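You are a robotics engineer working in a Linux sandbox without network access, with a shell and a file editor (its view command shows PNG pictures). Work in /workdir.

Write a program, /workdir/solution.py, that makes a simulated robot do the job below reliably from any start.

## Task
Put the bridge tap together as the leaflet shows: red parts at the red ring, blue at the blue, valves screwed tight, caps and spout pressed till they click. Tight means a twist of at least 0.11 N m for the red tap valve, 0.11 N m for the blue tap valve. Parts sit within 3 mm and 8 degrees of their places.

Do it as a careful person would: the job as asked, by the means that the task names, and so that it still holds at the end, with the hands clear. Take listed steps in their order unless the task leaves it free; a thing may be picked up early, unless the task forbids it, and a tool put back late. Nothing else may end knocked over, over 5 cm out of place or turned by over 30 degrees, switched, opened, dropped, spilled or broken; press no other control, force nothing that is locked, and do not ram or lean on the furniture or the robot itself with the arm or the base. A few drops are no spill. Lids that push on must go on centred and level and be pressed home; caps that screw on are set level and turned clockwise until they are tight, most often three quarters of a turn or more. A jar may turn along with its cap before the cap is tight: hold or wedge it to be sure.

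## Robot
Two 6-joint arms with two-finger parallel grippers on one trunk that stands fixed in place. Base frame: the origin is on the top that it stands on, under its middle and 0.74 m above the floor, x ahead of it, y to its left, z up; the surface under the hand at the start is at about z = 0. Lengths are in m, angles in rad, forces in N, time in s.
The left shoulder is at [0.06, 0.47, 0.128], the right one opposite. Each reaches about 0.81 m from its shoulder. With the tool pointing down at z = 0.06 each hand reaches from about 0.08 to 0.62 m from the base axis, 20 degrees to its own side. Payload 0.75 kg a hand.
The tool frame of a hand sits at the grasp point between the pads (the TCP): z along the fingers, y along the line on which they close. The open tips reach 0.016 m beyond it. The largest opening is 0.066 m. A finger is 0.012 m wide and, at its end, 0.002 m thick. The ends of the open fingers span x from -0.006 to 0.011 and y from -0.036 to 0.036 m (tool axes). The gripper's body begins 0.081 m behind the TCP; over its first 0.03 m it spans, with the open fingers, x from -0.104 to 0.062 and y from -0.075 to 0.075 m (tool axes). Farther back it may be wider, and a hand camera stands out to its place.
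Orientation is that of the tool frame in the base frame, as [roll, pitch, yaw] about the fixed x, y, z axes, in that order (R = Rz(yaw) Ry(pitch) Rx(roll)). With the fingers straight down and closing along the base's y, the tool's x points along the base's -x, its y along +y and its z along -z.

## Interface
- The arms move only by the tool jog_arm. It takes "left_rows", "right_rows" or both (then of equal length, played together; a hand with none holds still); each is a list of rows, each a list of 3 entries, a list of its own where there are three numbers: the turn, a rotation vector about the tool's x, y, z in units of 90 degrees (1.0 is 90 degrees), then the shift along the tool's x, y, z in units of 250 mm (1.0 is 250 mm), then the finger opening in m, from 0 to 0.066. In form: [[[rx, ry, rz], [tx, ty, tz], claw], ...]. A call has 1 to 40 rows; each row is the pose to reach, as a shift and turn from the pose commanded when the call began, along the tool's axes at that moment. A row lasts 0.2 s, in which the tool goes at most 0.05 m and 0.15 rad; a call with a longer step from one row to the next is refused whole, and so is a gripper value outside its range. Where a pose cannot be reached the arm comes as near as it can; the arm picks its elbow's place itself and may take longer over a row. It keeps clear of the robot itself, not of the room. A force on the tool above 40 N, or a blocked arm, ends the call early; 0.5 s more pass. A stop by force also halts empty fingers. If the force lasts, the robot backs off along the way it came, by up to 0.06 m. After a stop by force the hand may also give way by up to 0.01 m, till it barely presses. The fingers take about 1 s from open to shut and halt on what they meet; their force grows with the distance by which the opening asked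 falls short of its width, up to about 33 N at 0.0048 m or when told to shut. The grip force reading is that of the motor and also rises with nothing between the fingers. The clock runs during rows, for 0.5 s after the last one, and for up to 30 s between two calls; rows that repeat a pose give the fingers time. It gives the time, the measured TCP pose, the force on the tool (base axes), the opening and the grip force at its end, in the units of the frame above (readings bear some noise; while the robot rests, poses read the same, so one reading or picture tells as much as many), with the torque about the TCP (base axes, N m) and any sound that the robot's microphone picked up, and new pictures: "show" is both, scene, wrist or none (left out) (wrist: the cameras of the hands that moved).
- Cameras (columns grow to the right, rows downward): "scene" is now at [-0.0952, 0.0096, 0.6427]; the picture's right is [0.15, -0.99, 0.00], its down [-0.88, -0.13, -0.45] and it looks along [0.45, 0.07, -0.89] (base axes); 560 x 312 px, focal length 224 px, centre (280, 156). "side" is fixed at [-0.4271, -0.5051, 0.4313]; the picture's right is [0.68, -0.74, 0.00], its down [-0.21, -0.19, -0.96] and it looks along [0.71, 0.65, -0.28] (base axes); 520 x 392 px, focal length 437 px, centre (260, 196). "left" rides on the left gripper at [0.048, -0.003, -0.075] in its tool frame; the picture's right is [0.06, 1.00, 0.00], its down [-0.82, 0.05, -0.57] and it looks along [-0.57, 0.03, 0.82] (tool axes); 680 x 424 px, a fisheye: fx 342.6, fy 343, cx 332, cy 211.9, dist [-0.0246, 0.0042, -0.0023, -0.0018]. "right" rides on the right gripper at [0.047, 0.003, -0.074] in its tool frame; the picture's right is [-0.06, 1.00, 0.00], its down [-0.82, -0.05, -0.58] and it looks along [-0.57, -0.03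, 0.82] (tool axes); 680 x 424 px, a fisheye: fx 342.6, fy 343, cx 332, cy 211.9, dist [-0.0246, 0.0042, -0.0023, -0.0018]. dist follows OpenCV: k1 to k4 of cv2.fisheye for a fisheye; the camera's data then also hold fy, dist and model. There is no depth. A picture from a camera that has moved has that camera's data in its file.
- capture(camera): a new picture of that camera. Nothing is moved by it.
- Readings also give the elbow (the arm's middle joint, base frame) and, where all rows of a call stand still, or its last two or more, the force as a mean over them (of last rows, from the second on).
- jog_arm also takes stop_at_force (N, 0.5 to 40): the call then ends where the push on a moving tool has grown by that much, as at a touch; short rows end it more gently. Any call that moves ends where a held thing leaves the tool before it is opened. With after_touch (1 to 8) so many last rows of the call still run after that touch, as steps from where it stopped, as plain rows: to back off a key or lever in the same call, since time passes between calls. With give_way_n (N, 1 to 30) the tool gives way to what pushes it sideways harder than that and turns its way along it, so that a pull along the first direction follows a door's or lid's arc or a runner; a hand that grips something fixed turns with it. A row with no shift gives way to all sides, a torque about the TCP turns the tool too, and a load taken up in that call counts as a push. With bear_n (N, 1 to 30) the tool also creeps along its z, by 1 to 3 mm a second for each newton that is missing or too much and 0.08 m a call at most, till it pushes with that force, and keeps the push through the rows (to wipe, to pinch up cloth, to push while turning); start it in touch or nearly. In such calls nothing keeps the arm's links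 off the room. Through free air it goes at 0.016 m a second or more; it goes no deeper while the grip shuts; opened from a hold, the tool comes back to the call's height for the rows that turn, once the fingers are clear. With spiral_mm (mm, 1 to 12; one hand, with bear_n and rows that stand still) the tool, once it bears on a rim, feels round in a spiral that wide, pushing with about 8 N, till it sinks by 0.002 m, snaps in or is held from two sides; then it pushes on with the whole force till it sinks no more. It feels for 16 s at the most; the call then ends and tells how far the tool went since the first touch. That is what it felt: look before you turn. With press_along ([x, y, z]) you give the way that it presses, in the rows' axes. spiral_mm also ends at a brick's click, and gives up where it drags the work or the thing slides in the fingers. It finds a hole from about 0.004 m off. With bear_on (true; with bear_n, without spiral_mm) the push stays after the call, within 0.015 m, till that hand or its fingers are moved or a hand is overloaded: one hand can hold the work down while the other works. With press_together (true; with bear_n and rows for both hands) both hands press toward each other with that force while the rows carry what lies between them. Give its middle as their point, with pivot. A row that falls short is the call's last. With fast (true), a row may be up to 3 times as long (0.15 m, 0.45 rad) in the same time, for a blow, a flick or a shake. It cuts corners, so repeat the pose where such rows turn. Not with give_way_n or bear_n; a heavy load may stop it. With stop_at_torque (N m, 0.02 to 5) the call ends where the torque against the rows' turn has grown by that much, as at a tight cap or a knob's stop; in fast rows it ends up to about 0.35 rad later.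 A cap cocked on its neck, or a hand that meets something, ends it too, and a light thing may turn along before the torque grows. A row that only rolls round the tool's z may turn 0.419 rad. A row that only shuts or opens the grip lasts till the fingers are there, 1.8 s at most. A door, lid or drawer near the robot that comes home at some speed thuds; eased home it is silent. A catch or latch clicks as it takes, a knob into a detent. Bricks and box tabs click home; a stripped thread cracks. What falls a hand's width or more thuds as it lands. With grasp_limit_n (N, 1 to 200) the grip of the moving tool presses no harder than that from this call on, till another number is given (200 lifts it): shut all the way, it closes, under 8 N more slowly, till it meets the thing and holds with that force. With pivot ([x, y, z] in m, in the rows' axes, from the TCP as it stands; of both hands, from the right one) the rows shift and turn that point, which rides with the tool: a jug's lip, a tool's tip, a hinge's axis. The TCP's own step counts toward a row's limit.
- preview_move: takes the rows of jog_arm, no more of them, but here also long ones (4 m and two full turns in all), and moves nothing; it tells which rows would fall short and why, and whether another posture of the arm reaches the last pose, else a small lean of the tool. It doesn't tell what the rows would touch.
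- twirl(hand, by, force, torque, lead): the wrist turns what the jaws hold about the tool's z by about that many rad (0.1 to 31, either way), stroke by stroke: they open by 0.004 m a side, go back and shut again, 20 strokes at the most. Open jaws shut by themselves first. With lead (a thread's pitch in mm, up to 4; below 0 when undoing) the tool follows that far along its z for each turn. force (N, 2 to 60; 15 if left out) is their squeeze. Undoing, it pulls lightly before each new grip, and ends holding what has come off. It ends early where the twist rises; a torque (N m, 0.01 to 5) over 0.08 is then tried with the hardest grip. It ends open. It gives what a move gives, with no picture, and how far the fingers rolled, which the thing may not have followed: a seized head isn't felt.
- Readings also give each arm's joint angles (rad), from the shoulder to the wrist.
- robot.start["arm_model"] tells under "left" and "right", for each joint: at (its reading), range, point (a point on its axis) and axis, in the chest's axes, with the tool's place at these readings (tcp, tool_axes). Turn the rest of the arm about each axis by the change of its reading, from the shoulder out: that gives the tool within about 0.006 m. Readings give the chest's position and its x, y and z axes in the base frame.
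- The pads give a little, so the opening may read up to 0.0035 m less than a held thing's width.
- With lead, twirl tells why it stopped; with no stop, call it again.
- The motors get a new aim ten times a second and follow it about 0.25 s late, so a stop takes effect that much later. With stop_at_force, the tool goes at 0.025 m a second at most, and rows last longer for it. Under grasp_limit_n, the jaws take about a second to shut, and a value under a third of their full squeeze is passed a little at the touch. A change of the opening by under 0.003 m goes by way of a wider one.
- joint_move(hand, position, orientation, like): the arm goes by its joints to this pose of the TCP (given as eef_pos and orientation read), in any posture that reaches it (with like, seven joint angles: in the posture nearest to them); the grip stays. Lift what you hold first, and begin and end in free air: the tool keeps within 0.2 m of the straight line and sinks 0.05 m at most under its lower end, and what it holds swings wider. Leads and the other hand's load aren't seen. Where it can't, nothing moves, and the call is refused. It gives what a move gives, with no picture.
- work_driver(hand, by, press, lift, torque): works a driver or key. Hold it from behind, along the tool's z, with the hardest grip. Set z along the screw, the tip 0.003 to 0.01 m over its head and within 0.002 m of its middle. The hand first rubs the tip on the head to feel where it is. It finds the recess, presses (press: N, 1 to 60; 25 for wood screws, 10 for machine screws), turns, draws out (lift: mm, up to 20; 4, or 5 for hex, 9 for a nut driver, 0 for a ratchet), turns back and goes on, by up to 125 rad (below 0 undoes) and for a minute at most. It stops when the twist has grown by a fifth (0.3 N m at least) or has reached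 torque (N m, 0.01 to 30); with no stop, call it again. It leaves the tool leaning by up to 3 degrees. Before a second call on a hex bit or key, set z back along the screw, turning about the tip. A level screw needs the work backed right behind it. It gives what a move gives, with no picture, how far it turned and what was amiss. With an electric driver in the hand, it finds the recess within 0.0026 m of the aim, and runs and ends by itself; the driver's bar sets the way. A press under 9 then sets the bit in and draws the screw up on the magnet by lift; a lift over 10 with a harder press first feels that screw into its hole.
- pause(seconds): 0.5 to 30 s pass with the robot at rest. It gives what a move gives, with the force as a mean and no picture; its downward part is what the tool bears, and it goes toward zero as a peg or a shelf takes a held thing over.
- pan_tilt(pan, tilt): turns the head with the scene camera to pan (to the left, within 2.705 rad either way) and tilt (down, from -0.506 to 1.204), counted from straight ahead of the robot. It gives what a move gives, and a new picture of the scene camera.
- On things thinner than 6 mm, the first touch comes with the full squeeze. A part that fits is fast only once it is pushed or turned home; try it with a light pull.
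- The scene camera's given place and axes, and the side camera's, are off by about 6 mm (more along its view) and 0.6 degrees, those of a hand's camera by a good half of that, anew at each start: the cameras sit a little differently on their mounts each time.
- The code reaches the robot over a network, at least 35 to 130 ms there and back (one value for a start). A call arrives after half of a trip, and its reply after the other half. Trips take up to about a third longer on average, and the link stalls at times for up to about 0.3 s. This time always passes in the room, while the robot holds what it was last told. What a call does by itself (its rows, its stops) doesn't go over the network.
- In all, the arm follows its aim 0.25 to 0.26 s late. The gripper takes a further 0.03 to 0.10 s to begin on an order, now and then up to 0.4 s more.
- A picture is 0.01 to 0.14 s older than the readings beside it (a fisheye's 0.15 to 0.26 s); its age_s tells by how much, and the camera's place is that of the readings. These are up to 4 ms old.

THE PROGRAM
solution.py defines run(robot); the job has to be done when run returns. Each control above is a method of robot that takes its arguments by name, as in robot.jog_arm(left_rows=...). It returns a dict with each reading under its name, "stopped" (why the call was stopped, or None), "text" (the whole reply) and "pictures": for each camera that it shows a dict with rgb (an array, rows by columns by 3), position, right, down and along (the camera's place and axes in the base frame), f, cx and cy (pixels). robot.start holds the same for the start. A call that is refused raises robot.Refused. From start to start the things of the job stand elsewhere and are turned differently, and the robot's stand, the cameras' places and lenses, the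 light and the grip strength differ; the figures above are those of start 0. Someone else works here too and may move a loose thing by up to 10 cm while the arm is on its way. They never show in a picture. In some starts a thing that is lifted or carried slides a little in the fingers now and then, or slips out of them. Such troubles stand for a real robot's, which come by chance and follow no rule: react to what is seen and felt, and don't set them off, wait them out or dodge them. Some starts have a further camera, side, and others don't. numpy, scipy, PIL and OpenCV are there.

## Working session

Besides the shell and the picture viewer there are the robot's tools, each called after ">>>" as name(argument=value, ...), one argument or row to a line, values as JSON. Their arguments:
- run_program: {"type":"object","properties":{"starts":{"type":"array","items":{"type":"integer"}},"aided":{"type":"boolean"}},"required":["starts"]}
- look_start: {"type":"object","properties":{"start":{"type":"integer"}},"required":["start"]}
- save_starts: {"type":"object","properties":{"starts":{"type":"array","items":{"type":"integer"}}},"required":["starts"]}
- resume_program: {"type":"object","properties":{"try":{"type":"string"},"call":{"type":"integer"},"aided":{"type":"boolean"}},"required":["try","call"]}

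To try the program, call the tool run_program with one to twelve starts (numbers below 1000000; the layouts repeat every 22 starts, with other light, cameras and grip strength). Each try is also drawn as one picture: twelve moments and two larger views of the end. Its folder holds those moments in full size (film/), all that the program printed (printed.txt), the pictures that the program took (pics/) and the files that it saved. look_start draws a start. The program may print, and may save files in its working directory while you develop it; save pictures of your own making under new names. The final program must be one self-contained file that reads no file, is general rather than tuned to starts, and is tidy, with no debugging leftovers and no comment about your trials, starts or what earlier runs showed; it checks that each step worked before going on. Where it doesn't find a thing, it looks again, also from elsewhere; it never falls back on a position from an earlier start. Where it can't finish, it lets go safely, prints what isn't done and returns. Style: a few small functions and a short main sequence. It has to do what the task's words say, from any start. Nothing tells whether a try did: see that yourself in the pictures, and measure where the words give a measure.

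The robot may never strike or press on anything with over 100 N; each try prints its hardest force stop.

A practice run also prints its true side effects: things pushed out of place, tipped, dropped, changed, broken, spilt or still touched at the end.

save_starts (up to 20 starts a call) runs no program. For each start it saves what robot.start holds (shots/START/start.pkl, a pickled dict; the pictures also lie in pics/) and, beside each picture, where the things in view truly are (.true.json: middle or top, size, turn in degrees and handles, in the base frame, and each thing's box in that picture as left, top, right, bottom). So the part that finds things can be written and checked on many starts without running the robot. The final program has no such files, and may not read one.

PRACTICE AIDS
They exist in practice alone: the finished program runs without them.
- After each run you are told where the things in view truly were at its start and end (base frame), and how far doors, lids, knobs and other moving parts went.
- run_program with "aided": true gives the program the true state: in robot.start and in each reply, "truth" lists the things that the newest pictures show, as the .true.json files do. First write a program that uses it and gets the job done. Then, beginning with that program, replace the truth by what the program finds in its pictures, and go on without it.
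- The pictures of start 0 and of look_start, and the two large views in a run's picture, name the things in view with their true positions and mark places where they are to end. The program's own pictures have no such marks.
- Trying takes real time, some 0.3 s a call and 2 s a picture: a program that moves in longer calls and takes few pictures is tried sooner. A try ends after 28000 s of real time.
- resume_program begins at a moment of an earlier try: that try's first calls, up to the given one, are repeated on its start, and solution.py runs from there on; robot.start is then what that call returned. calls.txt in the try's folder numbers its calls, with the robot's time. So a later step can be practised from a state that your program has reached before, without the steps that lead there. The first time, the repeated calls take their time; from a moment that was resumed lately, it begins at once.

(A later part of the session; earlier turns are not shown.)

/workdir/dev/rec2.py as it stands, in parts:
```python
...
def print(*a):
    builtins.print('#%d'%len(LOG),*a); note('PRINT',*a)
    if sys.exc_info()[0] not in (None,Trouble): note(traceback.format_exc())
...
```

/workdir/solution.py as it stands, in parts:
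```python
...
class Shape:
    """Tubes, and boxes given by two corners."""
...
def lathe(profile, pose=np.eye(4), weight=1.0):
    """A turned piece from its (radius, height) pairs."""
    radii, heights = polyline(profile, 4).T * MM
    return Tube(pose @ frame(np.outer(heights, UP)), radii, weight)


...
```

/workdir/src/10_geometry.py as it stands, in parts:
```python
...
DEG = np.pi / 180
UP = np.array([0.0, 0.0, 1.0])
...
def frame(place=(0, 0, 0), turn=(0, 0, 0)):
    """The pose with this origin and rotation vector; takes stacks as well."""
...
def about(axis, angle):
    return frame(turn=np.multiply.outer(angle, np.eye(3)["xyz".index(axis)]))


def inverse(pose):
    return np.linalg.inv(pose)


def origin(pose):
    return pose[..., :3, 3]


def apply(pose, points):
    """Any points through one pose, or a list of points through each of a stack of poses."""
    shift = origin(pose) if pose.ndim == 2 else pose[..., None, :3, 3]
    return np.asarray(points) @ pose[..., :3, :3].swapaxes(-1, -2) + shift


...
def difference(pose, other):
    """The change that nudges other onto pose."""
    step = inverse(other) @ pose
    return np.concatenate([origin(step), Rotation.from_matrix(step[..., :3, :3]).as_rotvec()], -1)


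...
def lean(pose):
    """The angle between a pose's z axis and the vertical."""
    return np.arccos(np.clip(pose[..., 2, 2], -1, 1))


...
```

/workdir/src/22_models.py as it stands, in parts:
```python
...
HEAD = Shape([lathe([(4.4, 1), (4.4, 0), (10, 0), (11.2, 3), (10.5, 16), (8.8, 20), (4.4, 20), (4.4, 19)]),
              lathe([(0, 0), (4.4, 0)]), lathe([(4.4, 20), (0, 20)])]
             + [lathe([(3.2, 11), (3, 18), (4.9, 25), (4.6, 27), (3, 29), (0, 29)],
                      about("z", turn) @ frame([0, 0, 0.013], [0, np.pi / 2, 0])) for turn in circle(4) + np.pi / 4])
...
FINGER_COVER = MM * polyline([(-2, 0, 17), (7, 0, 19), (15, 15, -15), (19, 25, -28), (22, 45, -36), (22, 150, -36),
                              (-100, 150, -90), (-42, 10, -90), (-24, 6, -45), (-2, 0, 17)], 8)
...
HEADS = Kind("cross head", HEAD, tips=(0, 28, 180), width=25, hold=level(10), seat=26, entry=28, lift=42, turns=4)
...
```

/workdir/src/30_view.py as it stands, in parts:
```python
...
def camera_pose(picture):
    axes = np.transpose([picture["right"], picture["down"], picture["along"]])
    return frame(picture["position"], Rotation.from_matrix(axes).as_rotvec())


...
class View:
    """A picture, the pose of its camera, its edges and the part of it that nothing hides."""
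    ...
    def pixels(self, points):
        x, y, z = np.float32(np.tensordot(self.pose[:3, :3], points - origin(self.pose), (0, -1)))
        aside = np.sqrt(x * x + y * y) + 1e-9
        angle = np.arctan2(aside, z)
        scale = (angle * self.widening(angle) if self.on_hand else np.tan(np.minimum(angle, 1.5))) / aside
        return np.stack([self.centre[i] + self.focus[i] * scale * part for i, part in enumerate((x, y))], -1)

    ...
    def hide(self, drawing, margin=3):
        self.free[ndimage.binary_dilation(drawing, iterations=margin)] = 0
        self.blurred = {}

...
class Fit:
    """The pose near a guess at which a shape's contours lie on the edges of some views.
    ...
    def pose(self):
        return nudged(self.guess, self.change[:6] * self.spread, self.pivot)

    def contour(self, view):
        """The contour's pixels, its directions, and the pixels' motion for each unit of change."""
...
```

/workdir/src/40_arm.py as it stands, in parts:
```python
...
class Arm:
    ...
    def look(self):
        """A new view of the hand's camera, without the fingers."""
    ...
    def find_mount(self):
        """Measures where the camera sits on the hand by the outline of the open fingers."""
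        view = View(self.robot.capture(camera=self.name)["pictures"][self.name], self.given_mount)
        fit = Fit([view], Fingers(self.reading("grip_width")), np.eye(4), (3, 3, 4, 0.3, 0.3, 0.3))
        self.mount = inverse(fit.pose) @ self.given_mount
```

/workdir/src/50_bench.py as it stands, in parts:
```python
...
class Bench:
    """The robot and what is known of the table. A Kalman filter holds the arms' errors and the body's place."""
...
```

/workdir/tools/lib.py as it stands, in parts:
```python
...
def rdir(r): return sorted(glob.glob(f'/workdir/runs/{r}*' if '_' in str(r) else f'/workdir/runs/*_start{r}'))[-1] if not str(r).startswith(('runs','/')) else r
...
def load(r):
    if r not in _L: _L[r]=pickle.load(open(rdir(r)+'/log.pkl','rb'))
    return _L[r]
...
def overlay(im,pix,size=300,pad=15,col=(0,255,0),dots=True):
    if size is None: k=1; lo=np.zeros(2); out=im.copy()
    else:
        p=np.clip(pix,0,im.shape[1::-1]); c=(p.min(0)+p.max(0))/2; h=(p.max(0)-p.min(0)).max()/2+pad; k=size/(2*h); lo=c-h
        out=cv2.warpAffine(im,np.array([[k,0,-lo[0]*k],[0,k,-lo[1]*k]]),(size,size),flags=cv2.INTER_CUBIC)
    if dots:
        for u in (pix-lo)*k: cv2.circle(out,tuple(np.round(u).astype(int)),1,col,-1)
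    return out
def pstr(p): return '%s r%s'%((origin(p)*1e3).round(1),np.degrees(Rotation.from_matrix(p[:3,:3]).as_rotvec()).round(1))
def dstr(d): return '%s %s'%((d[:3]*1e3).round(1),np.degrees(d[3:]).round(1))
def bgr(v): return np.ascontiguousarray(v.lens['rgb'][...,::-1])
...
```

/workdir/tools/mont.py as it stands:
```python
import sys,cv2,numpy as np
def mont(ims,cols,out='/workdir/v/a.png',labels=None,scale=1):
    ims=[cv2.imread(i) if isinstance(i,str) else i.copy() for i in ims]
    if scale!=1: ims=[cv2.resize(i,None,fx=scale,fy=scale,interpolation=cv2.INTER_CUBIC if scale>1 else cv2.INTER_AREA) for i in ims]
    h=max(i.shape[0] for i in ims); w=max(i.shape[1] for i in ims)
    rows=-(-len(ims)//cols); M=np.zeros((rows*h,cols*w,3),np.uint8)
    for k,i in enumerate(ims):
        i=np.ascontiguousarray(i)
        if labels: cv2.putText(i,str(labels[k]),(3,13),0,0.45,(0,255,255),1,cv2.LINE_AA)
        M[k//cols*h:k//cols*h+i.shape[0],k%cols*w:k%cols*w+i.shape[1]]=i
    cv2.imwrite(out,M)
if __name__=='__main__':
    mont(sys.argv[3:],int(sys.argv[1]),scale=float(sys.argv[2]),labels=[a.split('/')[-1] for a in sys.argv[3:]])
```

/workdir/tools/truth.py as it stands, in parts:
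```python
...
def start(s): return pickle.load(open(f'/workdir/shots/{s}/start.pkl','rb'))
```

```bash
cd /workdir/tools; export PYTHONPATH=.:$PYTHONPATH OMP_NUM_THREADS=1; cat > u1.py <<'E'
from lib import *
D='/workdir/runs/049_start175/pics/'
def V(n):
    j=json.load(open(D+n+'.json')); j['rgb']=cv2.imread(D+n+'.png')[...,::-1]; return View(j,camera_pose(j))
mount=np.eye(4); mount[:3]=np.array([[-0.06,1,0],[-0.82,-0.05,-0.58],[-0.57,-0.03,0.82],[0.047,0.003,-0.074]]).T
u,_,vt=np.linalg.svd(mount[:3,:3]); mount[:3,:3]=u@vt
ims=[];labs=[]
for n in '479 481 495 504 545 616'.split():
    v=V(n+'_right'); tool=v.pose@inverse(mount)
    for side in (1,-1):
        c=v.pixels(apply(tool,(FINGER_COVER+(0,.0115,0))*(1,side,1))); v.hide(cv2.fillPoly(np.zeros(v.free.shape,np.uint8),[c.astype(np.int32)],1))
    G=[tool@inverse(g) for g in HEADS.grasps if abs(g[1,1])>.99 and g[1,1]>0]
    F=[Fit([v],HEAD,g,(2,1.5,2,2,5,3),tool@frame(.01*UP)) for g in G[:9]]
    F.sort(key=lambda f:-f.quality)
    print(n,'tool tilt %.1f'%(180-lean(tool)/DEG),origin(tool)*1e3,[(round(f.quality,2),round(lean(f.pose)/DEG,1)) for f in F[:5]],pstr(inverse(tool)@F[0].pose), 180-lean(inverse(tool)@F[0].pose)/DEG)
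    ims.append(overlay(bgr(v),F[0].contour(v)[0],size=480)); labs.append(n)
mont(ims,3,labels=labs)
E
python3 u1.py; cd ../runs/049_start175/pics; for n in 648 661 674 687; do cat ${n}_right.json | cut -c1-150; echo; done
```

```text
479 tool tilt 21.6 [156.05  98.73  62.51] [(np.float64(0.35), np.float64(33.8)), (np.float64(0.34), np.float64(9.7)), (np.float64(0.31), np.float64(10.6)), (np.float64(0.29), np.float64(2.4)), (np.float64(0.28), np.float64(11.2))] [10.3 -1.3 16.5] r[  -0.6 -124.7   -0.5] 55.29716507914196
481 tool tilt 10.4 [257.9  -90.1  175.45] [(np.float64(0.34), np.float64(6.9)), (np.float64(0.33), np.float64(4.8)), (np.float64(0.32), np.float64(20.9)), (np.float64(0.31), np.float64(3.8)), (np.float64(0.31), np.float64(3.3))] [ 2.7  0.4 25.3] r[  -2.4 -176.     0.4] 3.960054955959265
495 tool tilt 10.1 [257.15 -89.82 175.12] [(np.float64(0.35), np.float64(17.1)), (np.float64(0.35), np.float64(3.9)), (np.float64(0.35), np.float64(4.6)), (np.float64(0.34), np.float64(3.7)), (np.float64(0.33), np.float64(4.2))] [-0.6  0.2 25.1] r[  1.1 172.7   0.4] 7.311580180233534
504 tool tilt 9.7 [256.85 -89.82 175.35] [(np.float64(0.36), np.float64(3.5)), (np.float64(0.36), np.float64(4.4)), (np.float64(0.35), np.float64(3.8)), (np.float64(0.35), np.float64(16.1)), (np.float64(0.32), np.float64(47.1))] [ 3.   0.2 26.7] r[  -1.  -171.5    0.5] 8.54090460024804
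545 tool tilt 8.5 [258.55 -88.43 176.29] [(np.float64(0.37), np.float64(2.6)), (np.float64(0.36), np.float64(2.9)), (np.float64(0.35), np.float64(7.2)), (np.float64(0.34), np.float64(4.3)), (np.float64(0.34), np.float64(14.2))] [ 3.8  0.7 27.8] r[   3.5 -171.8    1.7] 8.230100248647489
616 tool tilt 8.4 [258.45 -88.95 174.93] [(np.float64(0.37), np.float64(7.7)), (np.float64(0.35), np.float64(2.4)), (np.float64(0.34), np.float64(4.9)), (np.float64(0.33), np.float64(10.2)), (np.float64(0.31), np.float64(15.9))] [ 6.7  0.6 25.6] r[   1.7 -165.7    0.4] 14.290043636616673
{"position": [0.2357, -0.3727, 0.1527], "right": [-0.1361, -0.99, 0.0379], "down": [-0.8091, 0.1333, 0.5725], "along": [-0.5718, 0.0473, -0.819], "f":

{"position": [0.2361, -0.3724, 0.1536], "right": [-0.1364, -0.9899, 0.0389], "down": [-0.8067, 0.1338, 0.5757], "along": [-0.575, 0.0471, -0.8168], "f

{"position": [0.2372, -0.3725, 0.1533], "right": [-0.1355, -0.99, 0.0384], "down": [-0.8082, 0.1329, 0.5738], "along": [-0.5731, 0.0467, -0.8181], "f"

{"position": [0.1947, -0.3442, 0.1589], "right": [0.9897, -0.1416, -0.0193], "down": [-0.117, -0.8804, 0.4596], "along": [-0.0821, -0.4527, -0.8879], 
```

View /workdir/v/a.png

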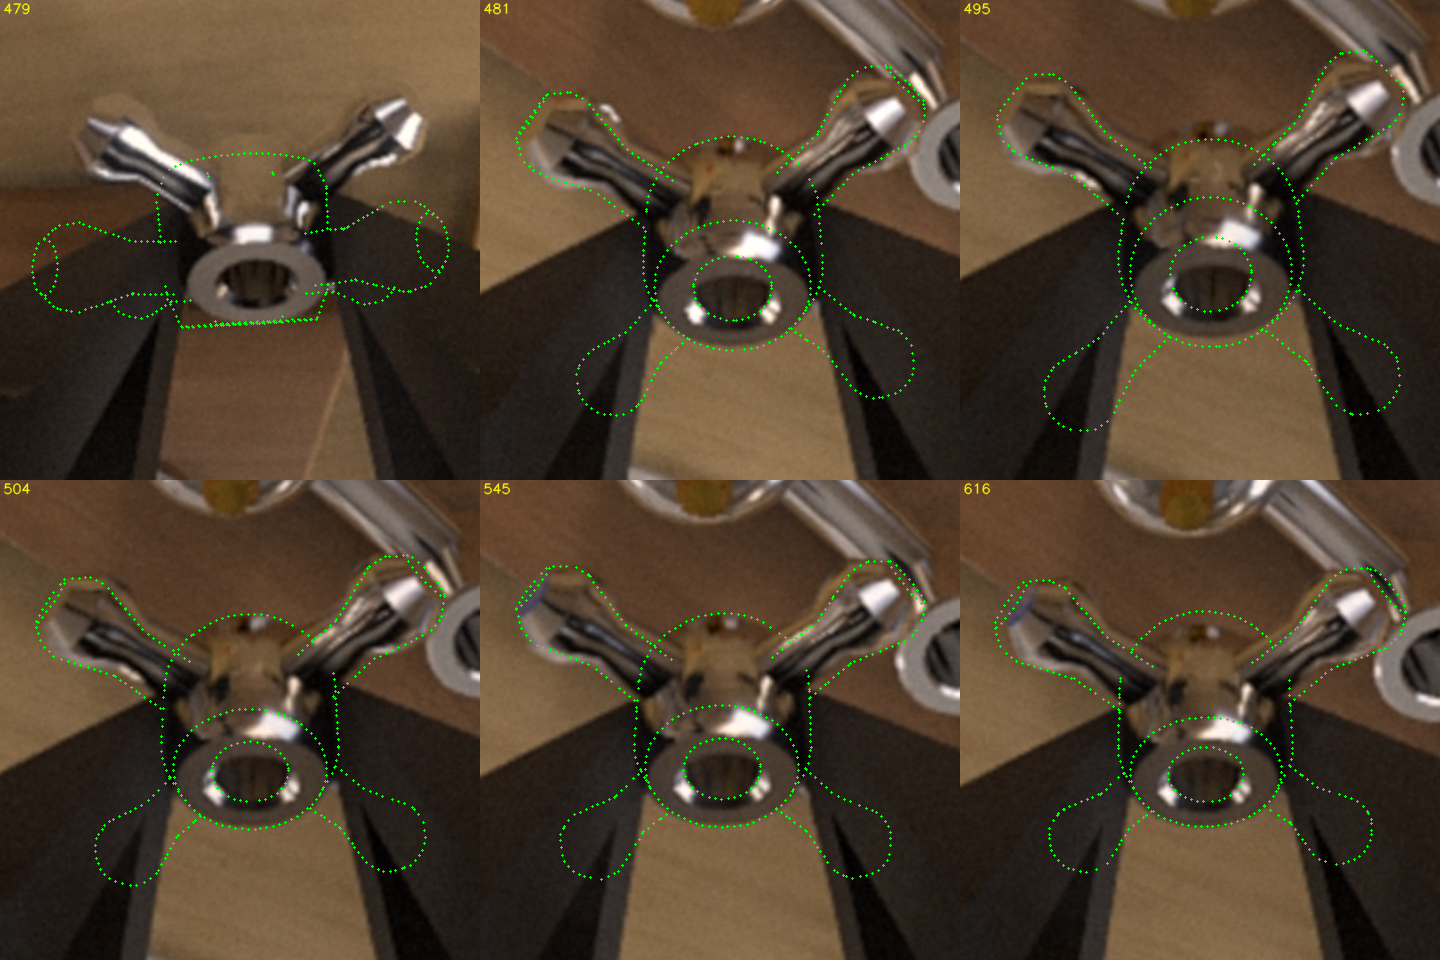

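>>> save_starts(
  starts=[175],
)

```text
shots/175: start.pkl, pics/000_scene.true.json, pics/000_right.true.json, pics/000_left.true.json, pics/000_side.true.json
```

```bash
cd /workdir; sed -n '1,/^class Fit/p' src/30_view.py; cat src/20_shapes.py; grep -n -A8 'def pointing' src/10_geometry.py; ls runs/049_start175/pics | head -14 | tr '\n' ' '
```

```text
# ---------------------------------------------------------------- pictures

SEEN = 0.3  # the least quality of a fit that shows a part to be there


def camera_pose(picture):
    axes = np.transpose([picture["right"], picture["down"], picture["along"]])
    return frame(picture["position"], Rotation.from_matrix(axes).as_rotvec())


def sample(image, pixels, method=cv2.INTER_LINEAR):
    pixels = np.asarray(pixels, np.float32)
    values = cv2.remap(image, pixels.reshape(-1, pixels.shape[-2], 2), None, method)
    return values.reshape(pixels.shape[:-1] + image.shape[2:])


class View:
    """A picture, the pose of its camera, its edges and the part of it that nothing hides."""

    def __init__(self, picture, pose):
        self.lens, self.pose, self.blurred = picture, pose, {}
        self.on_hand = "dist" in picture  # the hands' cameras are the fisheyes
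        self.play = 1.5  # pixels by which the pose may be off
        self.focus = np.float32([picture["f"], picture.get("fy", picture["f"])])
        self.centre = np.float32([picture["cx"], picture["cy"]])
        rgb = np.asarray(picture["rgb"], np.float32)
        self.rgb = rgb / max(np.percentile(rgb.mean(2), 70), 1)
        light = np.log(cv2.GaussianBlur(self.rgb, (0, 0), 0.7).mean(2) + 0.5)
        red, green, blue = np.moveaxis(np.log(cv2.GaussianBlur(self.rgb, (0, 0), 1.2) + 0.25), -1, 0)
        self.features = np.dstack([1.5 * light, 4 * (red - green), 3 * (green - blue)])
        self.slopes = [cv2.Sobel(self.features, -1, *order, scale=1 / 8) for order in ((1, 0), (0, 1))]
        self.free = np.pad(np.ones(np.array(light.shape) - 6, np.float32), 3)
        self.grid = np.dstack(np.indices(light.shape)[::-1])
        if self.on_hand:
            self.free *= length(self.grid - self.centre) < picture["f"]

    def widening(self, angle):
        return np.polyval(np.float32([*self.lens["dist"][::-1], 1]), np.minimum(angle, 1.3) ** 2)

    def pixels(self, points):
        x, y, z = np.float32(np.tensordot(self.pose[:3, :3], points - origin(self.pose), (0, -1)))
        aside = np.sqrt(x * x + y * y) + 1e-9
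        angle = np.arctan2(aside, z)
        scale = (angle * self.widening(angle) if self.on_hand else np.tan(np.minimum(angle, 1.5))) / aside
        return np.stack([self.centre[i] + self.focus[i] * scale * part for i, part in enumerate((x, y))], -1)

    def places(self, pixels, height):
        """Where the pixels' rays meet a level plane."""
        offsets = (np.asarray(pixels) - self.centre) / self.focus
        angle = np.arctan(length(offsets))[..., None]
        for _ in range(6 * self.on_hand):
            angle = length(offsets)[..., None] / self.widening(angle)
        rays = np.concatenate([unit(offsets) * np.sin(angle), np.cos(angle)], -1) @ self.pose[:3, :3].T
        return origin(self.pose) + rays * (height - self.pose[2, 3]) / np.minimum(rays[..., 2:], -0.01)

    def painted(self, shape, pose):
        """A drawing of a shape with a number for each tube, odd where it would mirror the ceiling."""
        faces = []
        for index, tube in enumerate(shape.tubes):
            grid, normals = apply(pose, tube.grid), unit(tube.normals) @ pose[:3, :3].T
            pixels, sight = self.pixels(grid), (grid[1:, 1:] + grid[:-1, :-1]) / 2 - origin(self.pose)
            corners = np.stack([pixels[1:, 1:], pixels[1:, :-1], pixels[:-1, :-1], pixels[:-1, 1:]], 2)
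            facing = dot(sight, normals)
            numbers = 2 * index + 2 + (sight[..., 2] > 2 * facing * normals[..., 2])
            front = facing < 0
            faces += zip(length(sight)[front], numbers[front].tolist(), (16 * corners[front]).astype(np.int32))
        drawing = np.zeros(self.free.shape, np.uint8)
        for _, number, corners in sorted(faces, key=lambda face: -face[0]):
            cv2.fillConvexPoly(drawing, corners, number, shift=4)
        return drawing

    def hide(self, drawing, margin=3):
        self.free[ndimage.binary_dilation(drawing, iterations=margin)] = 0
        self.blurred = {}

    def tints(self):
        """Masks of what is red, blue or grey beside the wood of the bench."""
        colour = np.log(cv2.GaussianBlur(self.rgb, (0, 0), self.focus[0] / 270) + 0.1)
        warmth = colour[..., :1] - colour[..., 1:]
        lit = self.free * self.rgb.max(2) > 0.6
        distance = length(self.places(self.grid[lit], 0) - (0.25, 0, 0))
        wood = np.median(warmth[lit][distance <= max(0.55, np.percentile(distance, 25))], 0)
        redness, warmth = np.moveaxis(warmth - wood, -1, 0)
        blue = warmth < (-0.72 if self.on_hand else -0.58)  # the scene camera's coarse picture makes small things paler
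        grey = (warmth < -0.22) & ~ndimage.binary_dilation(blue, iterations=3)
        return {"red": redness > 0.38, "blue": blue, "grey": grey}

    def edges(self, blur):
        """The edges' strength and direction, as vectors of the doubled angle."""
        if not self.blurred:
            x, y = self.slopes
            xx, xy, yy = dot(x, x), dot(x, y), dot(y, y)
            self.blurred[0] = np.dstack([xx - yy, 2 * xy]) * (self.free / (xx + yy + 0.05 ** 2))[..., None]
        if blur not in self.blurred:
            self.blurred[blur] = cv2.GaussianBlur(self.blurred[0], (0, 0), blur)
        return self.blurred[blur]

    def agreement(self, pixels, courses, blur):
        """How well contours through these pixels, in these directions, lie on the edges."""
        x, y = np.moveaxis(courses, -1, 0)
        doubled = np.array([y * y - x * x, -2 * x * y])
        return np.einsum("...ni,i...n", sample(self.edges(blur), pixels), doubled) / x.shape[-1]

    def nearest_edges(self, pixels, normals, reach):
        """For each contour point, how far along its normal the best edge lies, and how clear it is."""
        steps = np.arange(-reach, reach + 0.1, 0.25)
        probes = pixels[:, None] + normals[:, None] * steps[:, None]
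        slope = length(sum(sample(self.slopes[i], probes, cv2.INTER_CUBIC) * normals[:, i, None, None] for i in (0, 1)))
        peaks = np.pad((slope[:, 1:-1] > slope[:, :-2]) & (slope[:, 1:-1] >= slope[:, 2:]), ((0, 0), (1, 1)))
        clear = peaks * sample(self.free, probes) * slope ** 2 / (slope ** 2 + 0.04 ** 2)
        best = (clear * np.sqrt(slope) * np.exp(-(steps / reach) ** 2)).argmax(1)
        return steps[best], clear[np.arange(len(best)), best]


class Fit:


# ---------------------------------------------------------------- shapes of the things (mm)

class Tube:
    """A surface through rings, each given by its pose and radius. weight is how much its contour counts end on."""

    def __init__(self, poses, radii, weight=1.0):
        self.poses, self.radii, self.weight = poses, radii, weight
        spokes = about("z", np.linspace(0, 2 * np.pi, 41))[:, :3, 0]
        self.grid = origin(poses)[:, None] + radii[:, None, None] * np.einsum("kij,nj->kni", poses[:, :3, :3], spokes)
        self.normals = np.cross(self.grid[1:, 1:] - self.grid[:-1, :-1], self.grid[1:, :-1] - self.grid[:-1, 1:])
        course = unit(np.diff(self.grid[:, 0], axis=0))
        self.sharp = dot(course[1:], course[:-1]) < 0.75

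    def moved(self, pose):
        return Tube(pose @ self.poses, self.radii, self.weight)

    def outline(self, eye):
        """The mesh's edges that are silhouettes or creases from there."""
        grid = self.grid
        front = dot(eye - grid[1:, 1:], self.normals) > 0
        along = front != np.roll(front, 1, axis=1)
        around = (front[1:] != front[:-1]) | (front[1:] & self.sharp[:, None])
        return np.concatenate([np.stack([grid[:-1, :-1], grid[1:, :-1]], 2)[along],
                               np.stack([grid[1:-1, :-1], grid[1:-1, 1:]], 2)[around]])


class Shape:
    """Tubes, and boxes given by two corners."""

    def __init__(self, tubes, boxes=()):
        self.tubes, self.boxes = tubes, boxes
        self.discs = np.concatenate([tube.poses for tube in tubes])
        self.radii = np.concatenate([tube.radii for tube in tubes])
        rims = [MM * polyline([(a, b, z), (x, b, z), (x, y, z), (a, y, z), (a, b, z)], 15)
                for (a, b, _), (x, y, z) in boxes]
        self.edges = np.reshape([edge for rim in rims for edge in zip(rim, rim[1:])], (-1, 2, 3))
        self.cloud = np.concatenate([tube.grid[:, :-1:3].reshape(-1, 3) for tube in tubes]
                                    + [MM * lattice(low, high, 5) for low, high in boxes if high[2] > low[2]] + rims)
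        self.middle, self.size = (self.cloud.max(0) + self.cloud.min(0)) / 2, np.ptp(self.cloud, axis=0).max()

    def outline(self, eye):
        """Evenly spread points on the contours that show from there, and their directions."""
        pieces = [tube.outline(eye) for tube in self.tubes] + [self.edges]
        weights = [tube.weight ** abs(unit(apply(inverse(tube.poses[0]), eye))[2]) for tube in self.tubes] + [0.5]
        weights = np.repeat(weights, [len(piece) for piece in pieces])
        first, last = np.concatenate(pieces).transpose(1, 0, 2)
        run = np.r_[0, np.cumsum(weights * length(unit(last - eye) - unit(first - eye)))]
        count = int(np.clip(run[-1] / 0.008, 80, 450))
        share, index = np.modf(np.interp((np.arange(count) + 0.5) * run[-1] / count, run, np.arange(len(run))))
        course = (last - first)[index.astype(int)]
        points = first[index.astype(int)] + share[:, None] * course
        rays, axes, gaps = unit(eye - points), self.discs[:, :3, 2], origin(self.discs) - points[:, None]
        reach = dot(gaps, axes) / (rays @ axes.T + 1e-9)
        hidden = ((reach > MM) & (length(rays[:, None] * reach[..., None] - gaps) < self.radii - 0.2 * MM)).any(1)
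        return points[~hidden], unit(course[~hidden])


def polyline(corners, step):
    """Points along the corners, at most a step apart."""
    corners = np.asarray(corners, float)
    legs = [np.linspace(a, b, int(length(b - a) / step) + 1, endpoint=False) for a, b in zip(corners, corners[1:])]
    return np.concatenate(legs + [corners[-1:]])


def lattice(low, high, step):
    """Points that fill a box, at most a step apart."""
    ticks = [np.linspace(a, b, int(np.ceil((b - a) / step)) + 1) for a, b in zip(low, high)]
    return np.array(list(itertools.product(*ticks)))


def lathe(profile, pose=np.eye(4), weight=1.0):
    """A turned piece from its (radius, height) pairs."""
    radii, heights = polyline(profile, 4).T * MM
    return Tube(pose @ frame(np.outer(heights, UP)), radii, weight)
116:def pointing(place, heading, tilt=0.0):
117-    """The tool at a place, fingers down and then raised by tilt toward the heading; one pose for each combination."""
118-    return products(frame(place), about("z", heading), about("y", np.pi - np.asarray(tilt)))
000_left.json 000_left.png 000_right.json 000_right.png 000_scene.json 000_scene.png 000_side.json 000_side.png 003_left.json 003_left.png 007_right.json 007_right.png 008_scene.json 008_scene.png 
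```

```bash
cd /workdir/tools; export PYTHONPATH=.:$PYTHONPATH OMP_NUM_THREADS=1; cat > u0.py <<'E'
from lib import *
class Fake:
    def __init__(s,run,start): s.D=rdir(run)+'/pics/'; s.start=pickle.load(open('/workdir/shots/%d/start.pkl'%start,'rb'))
    def capture(s,camera):
        j=json.load(open(s.D+s.n+'_'+camera+'.json')); j['rgb']=cv2.imread(s.D+s.n+'_'+camera+'.png')[...,::-1]; return {'pictures':{camera:j}}
def rel(p): return np.degrees(np.arctan2(p[0,2],-p[2,2]))
E
cat > u1.py <<'E'
from u0 import *
R=Fake('049_start175',175); b=Bench(R); a=b.arms[1]; R.n='007'; a.find_mount(); print(dstr(difference(a.mount,a.given_mount)))
a.reply=dict(a.reply,right_grip_width=.025)
ims=[];labs=[]
for n in '479 481 495 504 545 616'.split():
    R.n=n; v=a.look(); tool=v.tool
    G=[tool@inverse(g) for g in HEADS.grasps if g[1,1]>.99]
    F=[Fit([v],HEAD,g,(2,.7,1.5,1,2.5,2),tool@frame(.01*UP)) for g in G[:6]]
    print(n,'tool tilt %.1f'%(180-lean(tool)/DEG),*['|%d>%.0f q%.2f %s'%(round(rel(inverse(tool)@f.guess)),rel(inverse(tool)@f.pose),f.quality,(apply(inverse(tool)@f.pose,.01*UP)*1e3).round(1)) for f in F])
    F.sort(key=lambda f:-f.quality)
    ims.append(overlay(bgr(v),F[0].contour(v)[0],size=400)); labs.append(n)
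mont(ims,3,labels=labs)
E
python3 u1.py
```

```text
[-0.4 -0.6 -3.6] [-0.1  0.   0.1]
479 tool tilt 21.7 |30>28 q0.29 [ 0.6 -0.1 12.5] |20>22 q0.28 [ 1.1 -0.1 13. ] |10>10 q0.31 [ 1.4 -0.1 14. ] |0>2 q0.29 [ 2.  -0.1 14.8] |-10>-9 q0.32 [ 3.7 -0.  14.3] |-20>-13 q0.29 [ 4.3 -0.  13.8]
481 tool tilt 10.5 |30>31 q0.30 [ 1.1  0.1 13.4] |20>21 q0.30 [ 1.  -0.1 14.2] |10>10 q0.32 [ 1.6 -0.1 14.3] |0>2 q0.34 [ 1.9 -0.2 14.7] |-10>-10 q0.34 [ 3.7 -0.1 14.5] |-20>-13 q0.31 [ 4.1  0.  14.3]
495 tool tilt 10.2 |30>29 q0.28 [ 0.9  0.  13.6] |20>21 q0.30 [ 1.3  0.  13.8] |10>9 q0.33 [ 2.5 -0.  13.1] |0>2 q0.32 [ 2.  -0.1 14.6] |-10>-10 q0.34 [ 4.  -0.1 14.1] |-20>-12 q0.33 [ 4.1 -0.  14.3]
504 tool tilt 9.8 |30>32 q0.28 [ 1.1  0.1 13.9] |20>20 q0.28 [ 1.9  0.1 13.4] |10>9 q0.33 [ 2.5 -0.1 13. ] |0>1 q0.35 [ 2.3 -0.1 14.9] |-10>-10 q0.36 [ 4.2 -0.2 13.9] |-20>-13 q0.35 [ 4.4 -0.2 13.9]
545 tool tilt 8.6 |30>32 q0.29 [ 2.4  0.2 14.6] |20>22 q0.31 [ 1.9  0.1 14.8] |10>10 q0.30 [ 3.1  0.  14.4] |0>1 q0.33 [ 4.9  0.1 13.1] |-10>-8 q0.36 [ 5.3  0.2 14.4] |-20>-13 q0.34 [ 5.8  0.3 14.3]
616 tool tilt 8.4 |30>31 q0.30 [ 2.4  0.3 14.4] |20>22 q0.29 [ 1.7  0.1 14.7] |10>10 q0.29 [ 3.2  0.1 14.4] |0>1 q0.30 [ 4.7 -0.1 13.5] |-10>-10 q0.35 [ 5.4  0.2 14.3] |-20>-13 q0.33 [ 5.9  0.3 14.4]
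```

View /workdir/v/a.png

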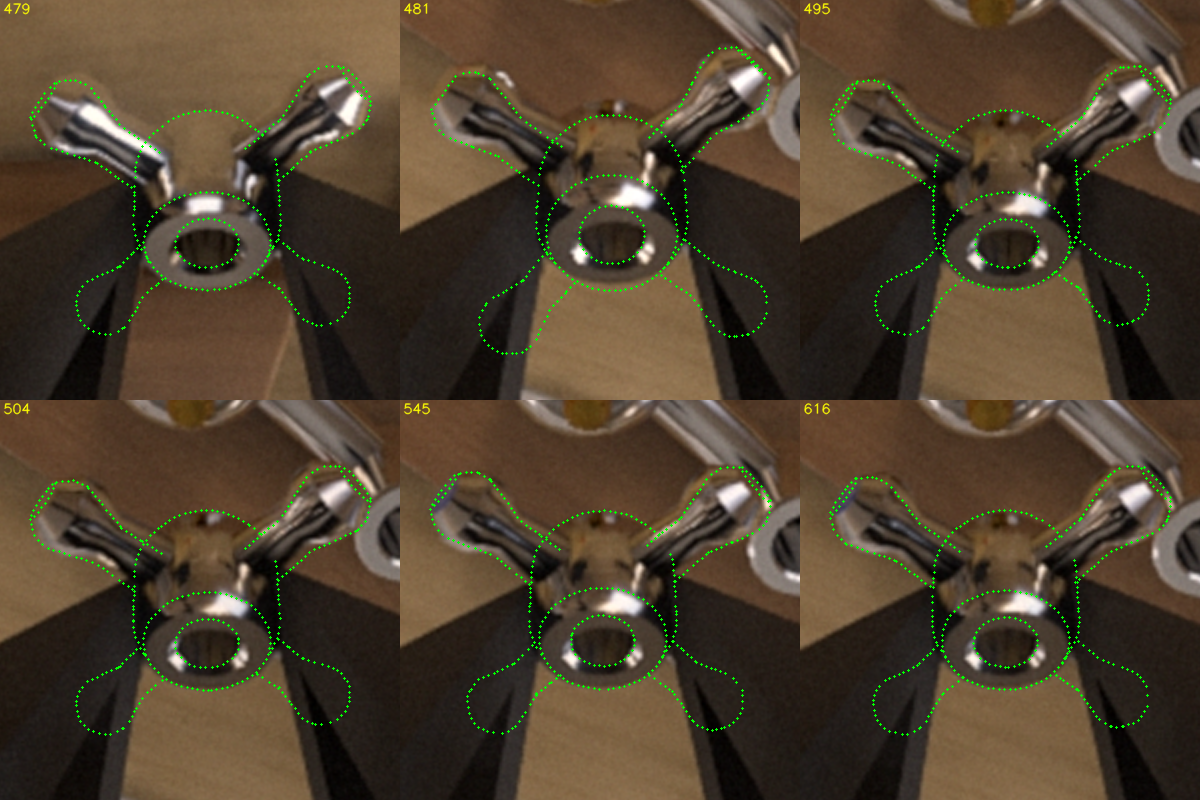

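```bash
cd /workdir/tools; export PYTHONPATH=.:$PYTHONPATH OMP_NUM_THREADS=1; cat > u1.py <<'E'
from u0 import *
R=Fake('049_start175',175); b=Bench(R)
for a,n in zip(b.arms,('003','007')): R.n=n; a.find_mount()
ims=[];labs=[]
flip=frame(.02*UP)@about('y',np.pi)
for n in 'l366 l427 r450 r479 r481 r616'.split():
    a=b.arms[n[0]=='r']; a.reply=dict(a.reply,right_grip_width=.025,left_grip_width=.025)
    R.n=n[1:]; v=a.look(); tool=v.tool; A=[]
    for fl in (np.eye(4),flip):
        G=[tool@inverse(g)@fl for g in HEADS.grasps if g[1,1]>.99]
        F=[Fit([v],HEAD,g,(2,.7,1.5,1,2.5,2),tool@frame(.01*UP)) for g in G[1:7]]
        f=max(F,key=lambda f:f.quality); A.append(f)
        print(n,'flip' if fl is flip else 'up  ','tool tilt %.1f'%(180-lean(tool)/DEG),'|%.0f q%.2f %s'%(rel(inverse(tool)@f.pose@fl),f.quality,(apply(inverse(tool)@f.pose,.01*UP)*1e3).round(1)))
    f=max(A,key=lambda f:f.quality)
    ims.append(overlay(bgr(v),f.contour(v)[0],size=400)); labs.append(n+(' flip' if f is A[1] else ' up'))
mont(ims,3,labels=labs)
E
python3 u1.py; cat ../src/35_search.py
```

```text
l366 up   tool tilt 1.6 |-1 q0.40 [ 2.6  0.1 11.2]
l366 flip tool tilt 1.6 |-10 q0.34 [ 2.3 -0.4 13.7]
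l427 up   tool tilt 1.6 |-0 q0.45 [ 2.3  0.2 10.1]
l427 flip tool tilt 1.6 |-22 q0.34 [ 1.5  0.1 13.2]
r450 up   tool tilt 8.6 |-8 q0.46 [ 2.9  0.  13.3]
r450 flip tool tilt 8.6 |-29 q0.37 [ 2.  -0.2 15.3]
r479 up   tool tilt 21.7 |-9 q0.32 [ 3.7 -0.  14.3]
r479 flip tool tilt 21.7 |-33 q0.32 [ 2.4 -0.2 16.3]
r481 up   tool tilt 10.5 |2 q0.34 [ 1.9 -0.2 14.7]
r481 flip tool tilt 10.5 |-28 q0.41 [ 4.5  0.4 14.3]
r616 up   tool tilt 8.4 |-10 q0.35 [ 5.4  0.2 14.3]
r616 flip tool tilt 8.4 |-27 q0.42 [ 4.9  0.1 16.5]


# ---------------------------------------------------------------- finding things in pictures

@dataclasses.dataclass(eq=False)
class Spot:
    """A patch of a picture that may be a part."""
    view: View
    colour: str
    pixels: np.ndarray
    height: float = 0.02

    def at(self, height):
        return self.view.places(self.pixels.mean(0), np.expand_dims(height, -1))

    @property
    def place(self):
        return self.at(self.height)

    def shows(self, part):
        eye = origin(self.view.pose)
        return length(np.cross(part.cloud - eye, unit(self.place - eye))).min() < 0.005 + 0.01 * eye[2]


def disc(view, radius):
    pixels = max(int(radius * view.focus[0] / view.pose[2, 3]), 1)
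    return cv2.getStructuringElement(cv2.MORPH_ELLIPSE, (2 * pixels + 1,) * 2)


def bulky(view):
    """The mask of what is neither wood nor small enough for a part."""
    foreign = ndimage.binary_fill_holes(ndimage.binary_closing(sum(view.tints.values()), iterations=2))
    core = cv2.morphologyEx(np.uint8(foreign), cv2.MORPH_OPEN, disc(view, 0.027))
    return (cv2.dilate(core, disc(view, 0.009)) > 0) & foreign


def shiny(view):
    """The mask of what is light and near a glint."""
    light, rise = view.rgb.max(2), 0.45 if view.on_hand else 0.33
    glints = (light > 0.9 + rise) & (cv2.morphologyEx(light, cv2.MORPH_TOPHAT, disc(view, 0.007)) > rise)
    return (cv2.dilate(np.uint8(glints), disc(view, 0.015)) > 0) & (light > 0.5)


def spots_in(view):
    """The small patches of red or blue that have the bench under them, and the shiny grey ones."""
    spots, large = [], bulky(view)
    for colour, mask in view.tints.items():
        grey = colour == "grey"
        mask = mask & (view.free > 0) & (shiny(view) & ~large if grey else True)
        labels, count = ndimage.label(cv2.dilate(np.uint8(mask), disc(view, 0.008 if grey else 0.003)))
        for label in range(1, count + 1):
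            patch = (labels == label) & mask
            spot = Spot(view, colour, np.argwhere(patch)[:, ::-1])
            size = np.sqrt(len(spot.pixels)) * length(spot.place - origin(view.pose)) / view.focus[0]
            stands = not sample(np.uint8(large), view.pixels(spot.at([0, 0.03, 0.06]) * (1, 1, 0))).all()
            if 0.006 < size < (0.1 if grey else 0.04) and view.rgb[patch].max() > 0.4 and stands:
                spots.append(spot)
    return spots


def scan(view, shape, turns, places):
    """For each turn the place at which the contour lies best on the picture's edges; the best poses come first."""
    found = []
    for turn in turns:
        points, course = shape.outline(apply(inverse(turn), origin(view.pose) - places.mean(0)))
        pixels, ahead = (view.pixels(apply(turn, points + step * course)[::max(len(points) // 60, 1)] + places[:, None])
                         for step in (0, MM))
        scores = view.agreement(pixels, unit(ahead - pixels), 2)
        found.append((scores.max(), frame(places[scores.argmax()]) @ turn))
    return [pose for _, pose in sorted(found, key=lambda entry: -entry[0])]


def find_fixture(view, shape, height, known):
    """The pose of a large thing that stands level anywhere before the robot; None if it is still at its known pose."""
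    guesses = scan(view, shape, about("z", circle(60)), lattice((0.05, -0.45, height), (0.5, 0.55, height), 0.012))
    fit = functools.partial(Fit, [view], shape, spread=(5, 5, 5, 0.5, 0.5, 3))
    best = max(map(fit, guesses[:8]), key=lambda fit: fit.quality)
    if known is not None:
        change = difference(best.pose, known)
        unmoved = length(change[:2]) < 0.025 and abs(wrapped(change[5], np.pi)) < 4 * DEG
        if unmoved or best.quality < fit(known).quality - 0.02:
            return None
    return best.pose


def attitudes(shape, tip):
    """The ways in which a shape can lie tipped so far, turned about its middle."""
    spins = {HEAD: circle(24)[:6], SPOUT: circle(1 if tip else 36)}.get(shape, 0)
    headings = circle(int(1 + 23 * abs(np.sin(tip))))
    return products(about("z", headings), about("y", tip), about("z", spins), frame(-shape.middle))


def likeness(fit, spots):
    """How well a fitted shape accounts for the colours about a spot, summed over the views."""
    total = 0
    for view, spot in zip(fit.views, spots):
        drawing = view.painted(fit.shape, fit.pose)
        near = (length(view.grid - spot.pixels.mean(0)) < 100) & (view.free > 0)
        numbers, looks = drawing[near], (view.features[near] - np.median(view.features[near], 0)) * (0.55, 1, 1)
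        patches = [looks[numbers == number] for number in np.unique(numbers[numbers > 0])]
        explained = sum((patch.sum(0) ** 2).sum() / len(patch) for patch in patches)
        total += explained * (drawing[tuple(spot.pixels.T[::-1])] > 0).mean() ** 2
    return total * fit.quality ** 1.5 * (1.25 if lean(fit.pose) < 6 * DEG else 1)


def shows_mouth(spot):
    """Whether there is a dark hole in a coloured spot."""
    view = spot.view
    inside = cv2.fillConvexPoly(np.zeros(view.free.shape, np.uint8), cv2.convexHull(spot.pixels), 1)
    light = cv2.GaussianBlur(view.rgb, (0, 0), 1).max(2) * inside
    dark = cv2.morphologyEx(light, cv2.MORPH_BLACKHAT, disc(view, 0.007)) > 0.4 * (light + 0.1)
    return (dark & ndimage.binary_erosion(inside, iterations=3)).any()


def same_spot(spots, others, wanted):
    """A spot from each of two views that show one thing near a place, with their height set; none if there are none."""
    pairs = [(0.1, [])]
    for pair in itertools.product(spots, others):
        a, b = (spot.at(np.arange(0, 0.2, 0.002)) for spot in pair)
        best = length(a - b).argmin()
        if pair[0].colour == pair[1].colour and 0.1 < len(pair[0].pixels) / len(pair[1].pixels) < 10:
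            miss = 2 * length(a - b)[best] + length((a - wanted) * (1, 1, 0.4))[best]
            pairs.append((miss, [dataclasses.replace(spot, height=a[best, 2]) for spot in pair]))
    return min(pairs, key=lambda entry: entry[0])[1]


def recognise(spots):
    """The part that two spots show, or None."""
    colour, mouth, large = spots[0].colour, any(map(shows_mouth, spots)), np.ptp(spots[0].pixels, axis=0).max() > 140
    views, fits = [spot.view for spot in spots], []
    for kind, tip in [(kind, tip) for kind in KINDS for tip in kind.tips if kind.coloured == (colour != "grey")]:
        if kind is CAPS and (tip == 0 if mouth else tip > 2) or kind is SPOUTS and not large:
            continue
        shape, turns = kind.shape, attitudes(kind.shape, tip)
        for spot in spots:
            middle = spot.at(max(spot.height - 0.005, -apply(turns[0], shape.cloud)[:, 2].min()))
            places = middle + shape.size * lattice((-0.5, -0.5, 0), (0.5, 0.5, 0), 0.035)
            guess, sway = scan(spot.view, shape, turns, places)[0], 6 if tip % np.pi else 3
            fit = Fit(views, shape, guess, (3, 3, 4, sway, sway, 6), guess @ frame(shape.middle))
            favour = 1.4 if kind is VALVES else 1  # its collar alone looks much like a cap
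            fits.append((favour * likeness(fit, spots), kind, fit))
    score, kind, fit = max(fits, key=lambda entry: entry[0])
    if lean(fit.pose) < 12 * DEG and kind is not VALVES:
        fit = Fit(views, kind.shape, upright(fit.pose), (2, 2, 2, 0.1, 0.1, 3))
    elif kind is SPOUTS:
        fit = best_fit(views, SPOUT, fit.pose, (3, 3, 3, 4, 4, 8))
    return Part(kind, colour, fit.pose) if fit.quality > 0.22 and score > 80 else None
```

View /workdir/v/a.png

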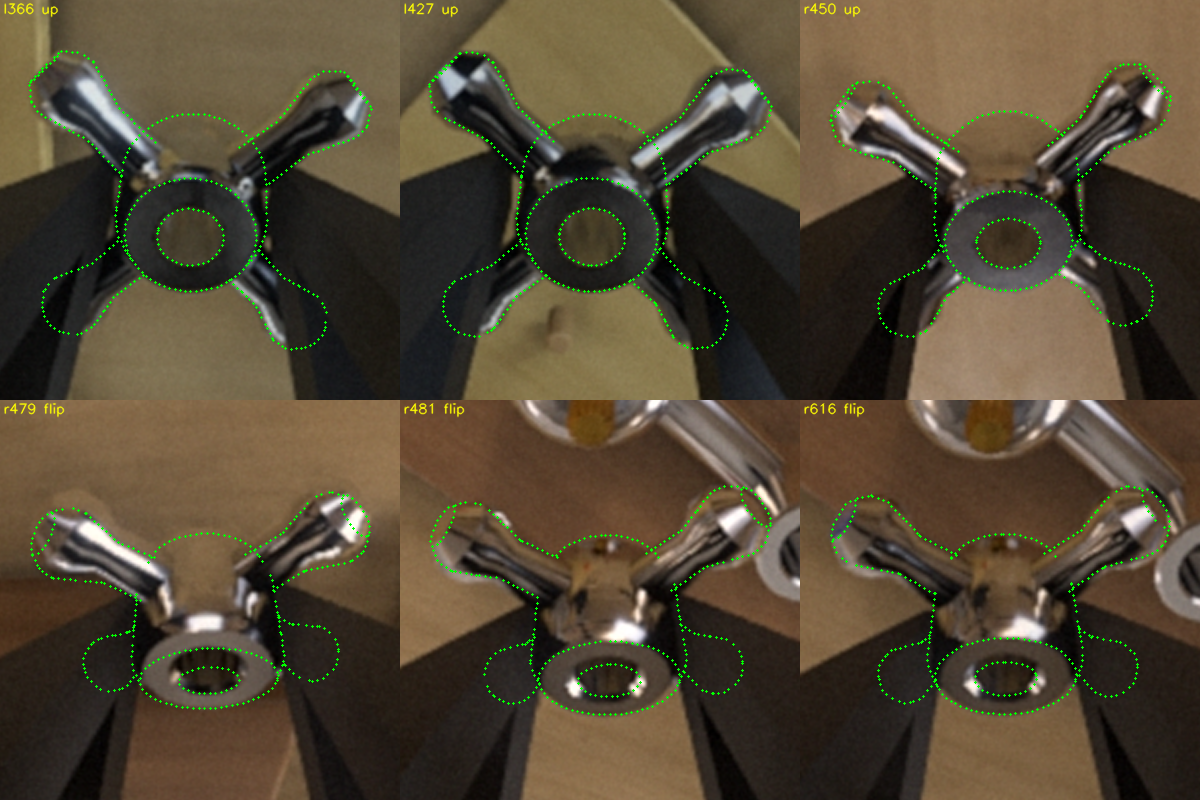

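```bash
cd /workdir; cp solution.py old/final_049.py; cd tools; nproc; export PYTHONPATH=.:$PYTHONPATH OMP_NUM_THREADS=1; cat > u2.py <<'E'
from u0 import *
from multiprocessing import Pool
R=Fake('049_start175',175); b=Bench(R)
for a,n in zip(b.arms,('003','007')): R.n=n; a.find_mount()
flip=frame(.02*UP)@about('y',np.pi)
def head(r0,r1,h,r2):
    return Shape([lathe([(r0-1, 1), (r0, 0), (r1, 0), (r2, h), (10.5, 16), (8.8, 20), (4.4, 20), (4.4, 19)]),lathe([(0, 0), (r0, 0)])]+HEAD.tubes[2:])
a=b.arms[1]; a.reply=dict(a.reply,right_grip_width=.025); Vs=[]
for n in '479 481 616'.split():
    R.n=n; Vs.append(a.look())
def score(p):
    S=head(*p); out=[]
    for v in Vs:
        G=[v.tool@frame([.003,0,.003])@inverse(g)@flip for g in HEADS.grasps if g[1,1]>.99]
        f=Fit([v],S,G[5],(2,.7,1.5,1,2.5,2),v.tool@frame(.01*UP)); out.append((f.quality,rel(inverse(v.tool)@f.pose@flip),f.pose,f.contour(v)[0]))
    return out
P=list(itertools.product((4.8,5.2,5.6),(8.6,9,9.4),(2,3),(10.8,11.4)))
with Pool(os.cpu_count()) as pool: O=pool.map(score,P)
I=np.argsort([-sum(x[0] for x in o) for o in O])
for i in I[:8]: print(P[i],['%.2f %.0f'%x[:2] for x in O[i]])
mont([overlay(bgr(v),x[3],size=500,pad=0,dots=d) for d in (True,False) for v,x in zip(Vs,O[I[0]])],3)
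E
time python3 u2.py; cat h1.py | head -30
```

```text
2
(5.6, 9.4, 2, 10.8) ['0.49 -23', '0.52 -24', '0.51 -24']
(5.6, 9.4, 3, 10.8) ['0.49 -23', '0.51 -23', '0.50 -24']
(5.6, 9.4, 3, 11.4) ['0.47 -23', '0.50 -24', '0.49 -24']
(5.6, 9, 3, 10.8) ['0.42 -22', '0.51 -22', '0.52 -23']
(5.6, 9, 2, 10.8) ['0.42 -22', '0.50 -23', '0.49 -23']
(5.6, 9.4, 2, 11.4) ['0.45 -23', '0.47 -24', '0.48 -24']
(5.2, 9, 3, 10.8) ['0.43 -21', '0.48 -22', '0.47 -22']
(5.2, 9.4, 3, 10.8) ['0.47 -23', '0.47 -23', '0.44 -23']
import sys,pickle,glob,types
import numpy as np
np.set_printoptions(precision=1,suppress=True,linewidth=200)
src=''.join(open(f).read() for f in sorted(glob.glob('/workdir/src/*.py')))+'\nimport pickle\n'+open('/workdir/dev/res.py').read()
exec(src)
def load(run,call):
    L=pickle.load(open(glob.glob('/workdir/runs/'+run)[0]+'/log.pkl','rb'))
    o=[o for _,_,o in L['log'][:call+1] if 'left_eef_pos' in o][-1]
    r=types.SimpleNamespace(start=o)
    return restore(r,run,call),L
if __name__=='__main__':
    b,L=load('030_start98',392)
    place=POSTS['blue']
    for p in [p for p in b.parts if p.kind is HEADS]:
        c,part,arm,grasp,rest=plan(b,p,place); print(c,arm.name)
    b.parts.remove(part)
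    for tilt in (0,-2,-4.7,2,4.7):
        lp=nudged(inverse(grasp),np.array([1.8e-3,0,1.1e-3,0,tilt*DEG,0])*(tilt!=0),frame(0.01*UP))
        goals=b.body@place@HEADS.seats@inverse(lp)
        print(tilt,b.costs(arm,HEADS,goals),arm.effort(goals),arm.effort(raised(goals,HEADS.lift)),arm.effort(backed(goals,.05)))
        print(np.round(arm.solve(raised(goals,HEADS.lift)),2).tolist())
real	0m8.575s
user	0m14.389s
sys	0m0.335s
```

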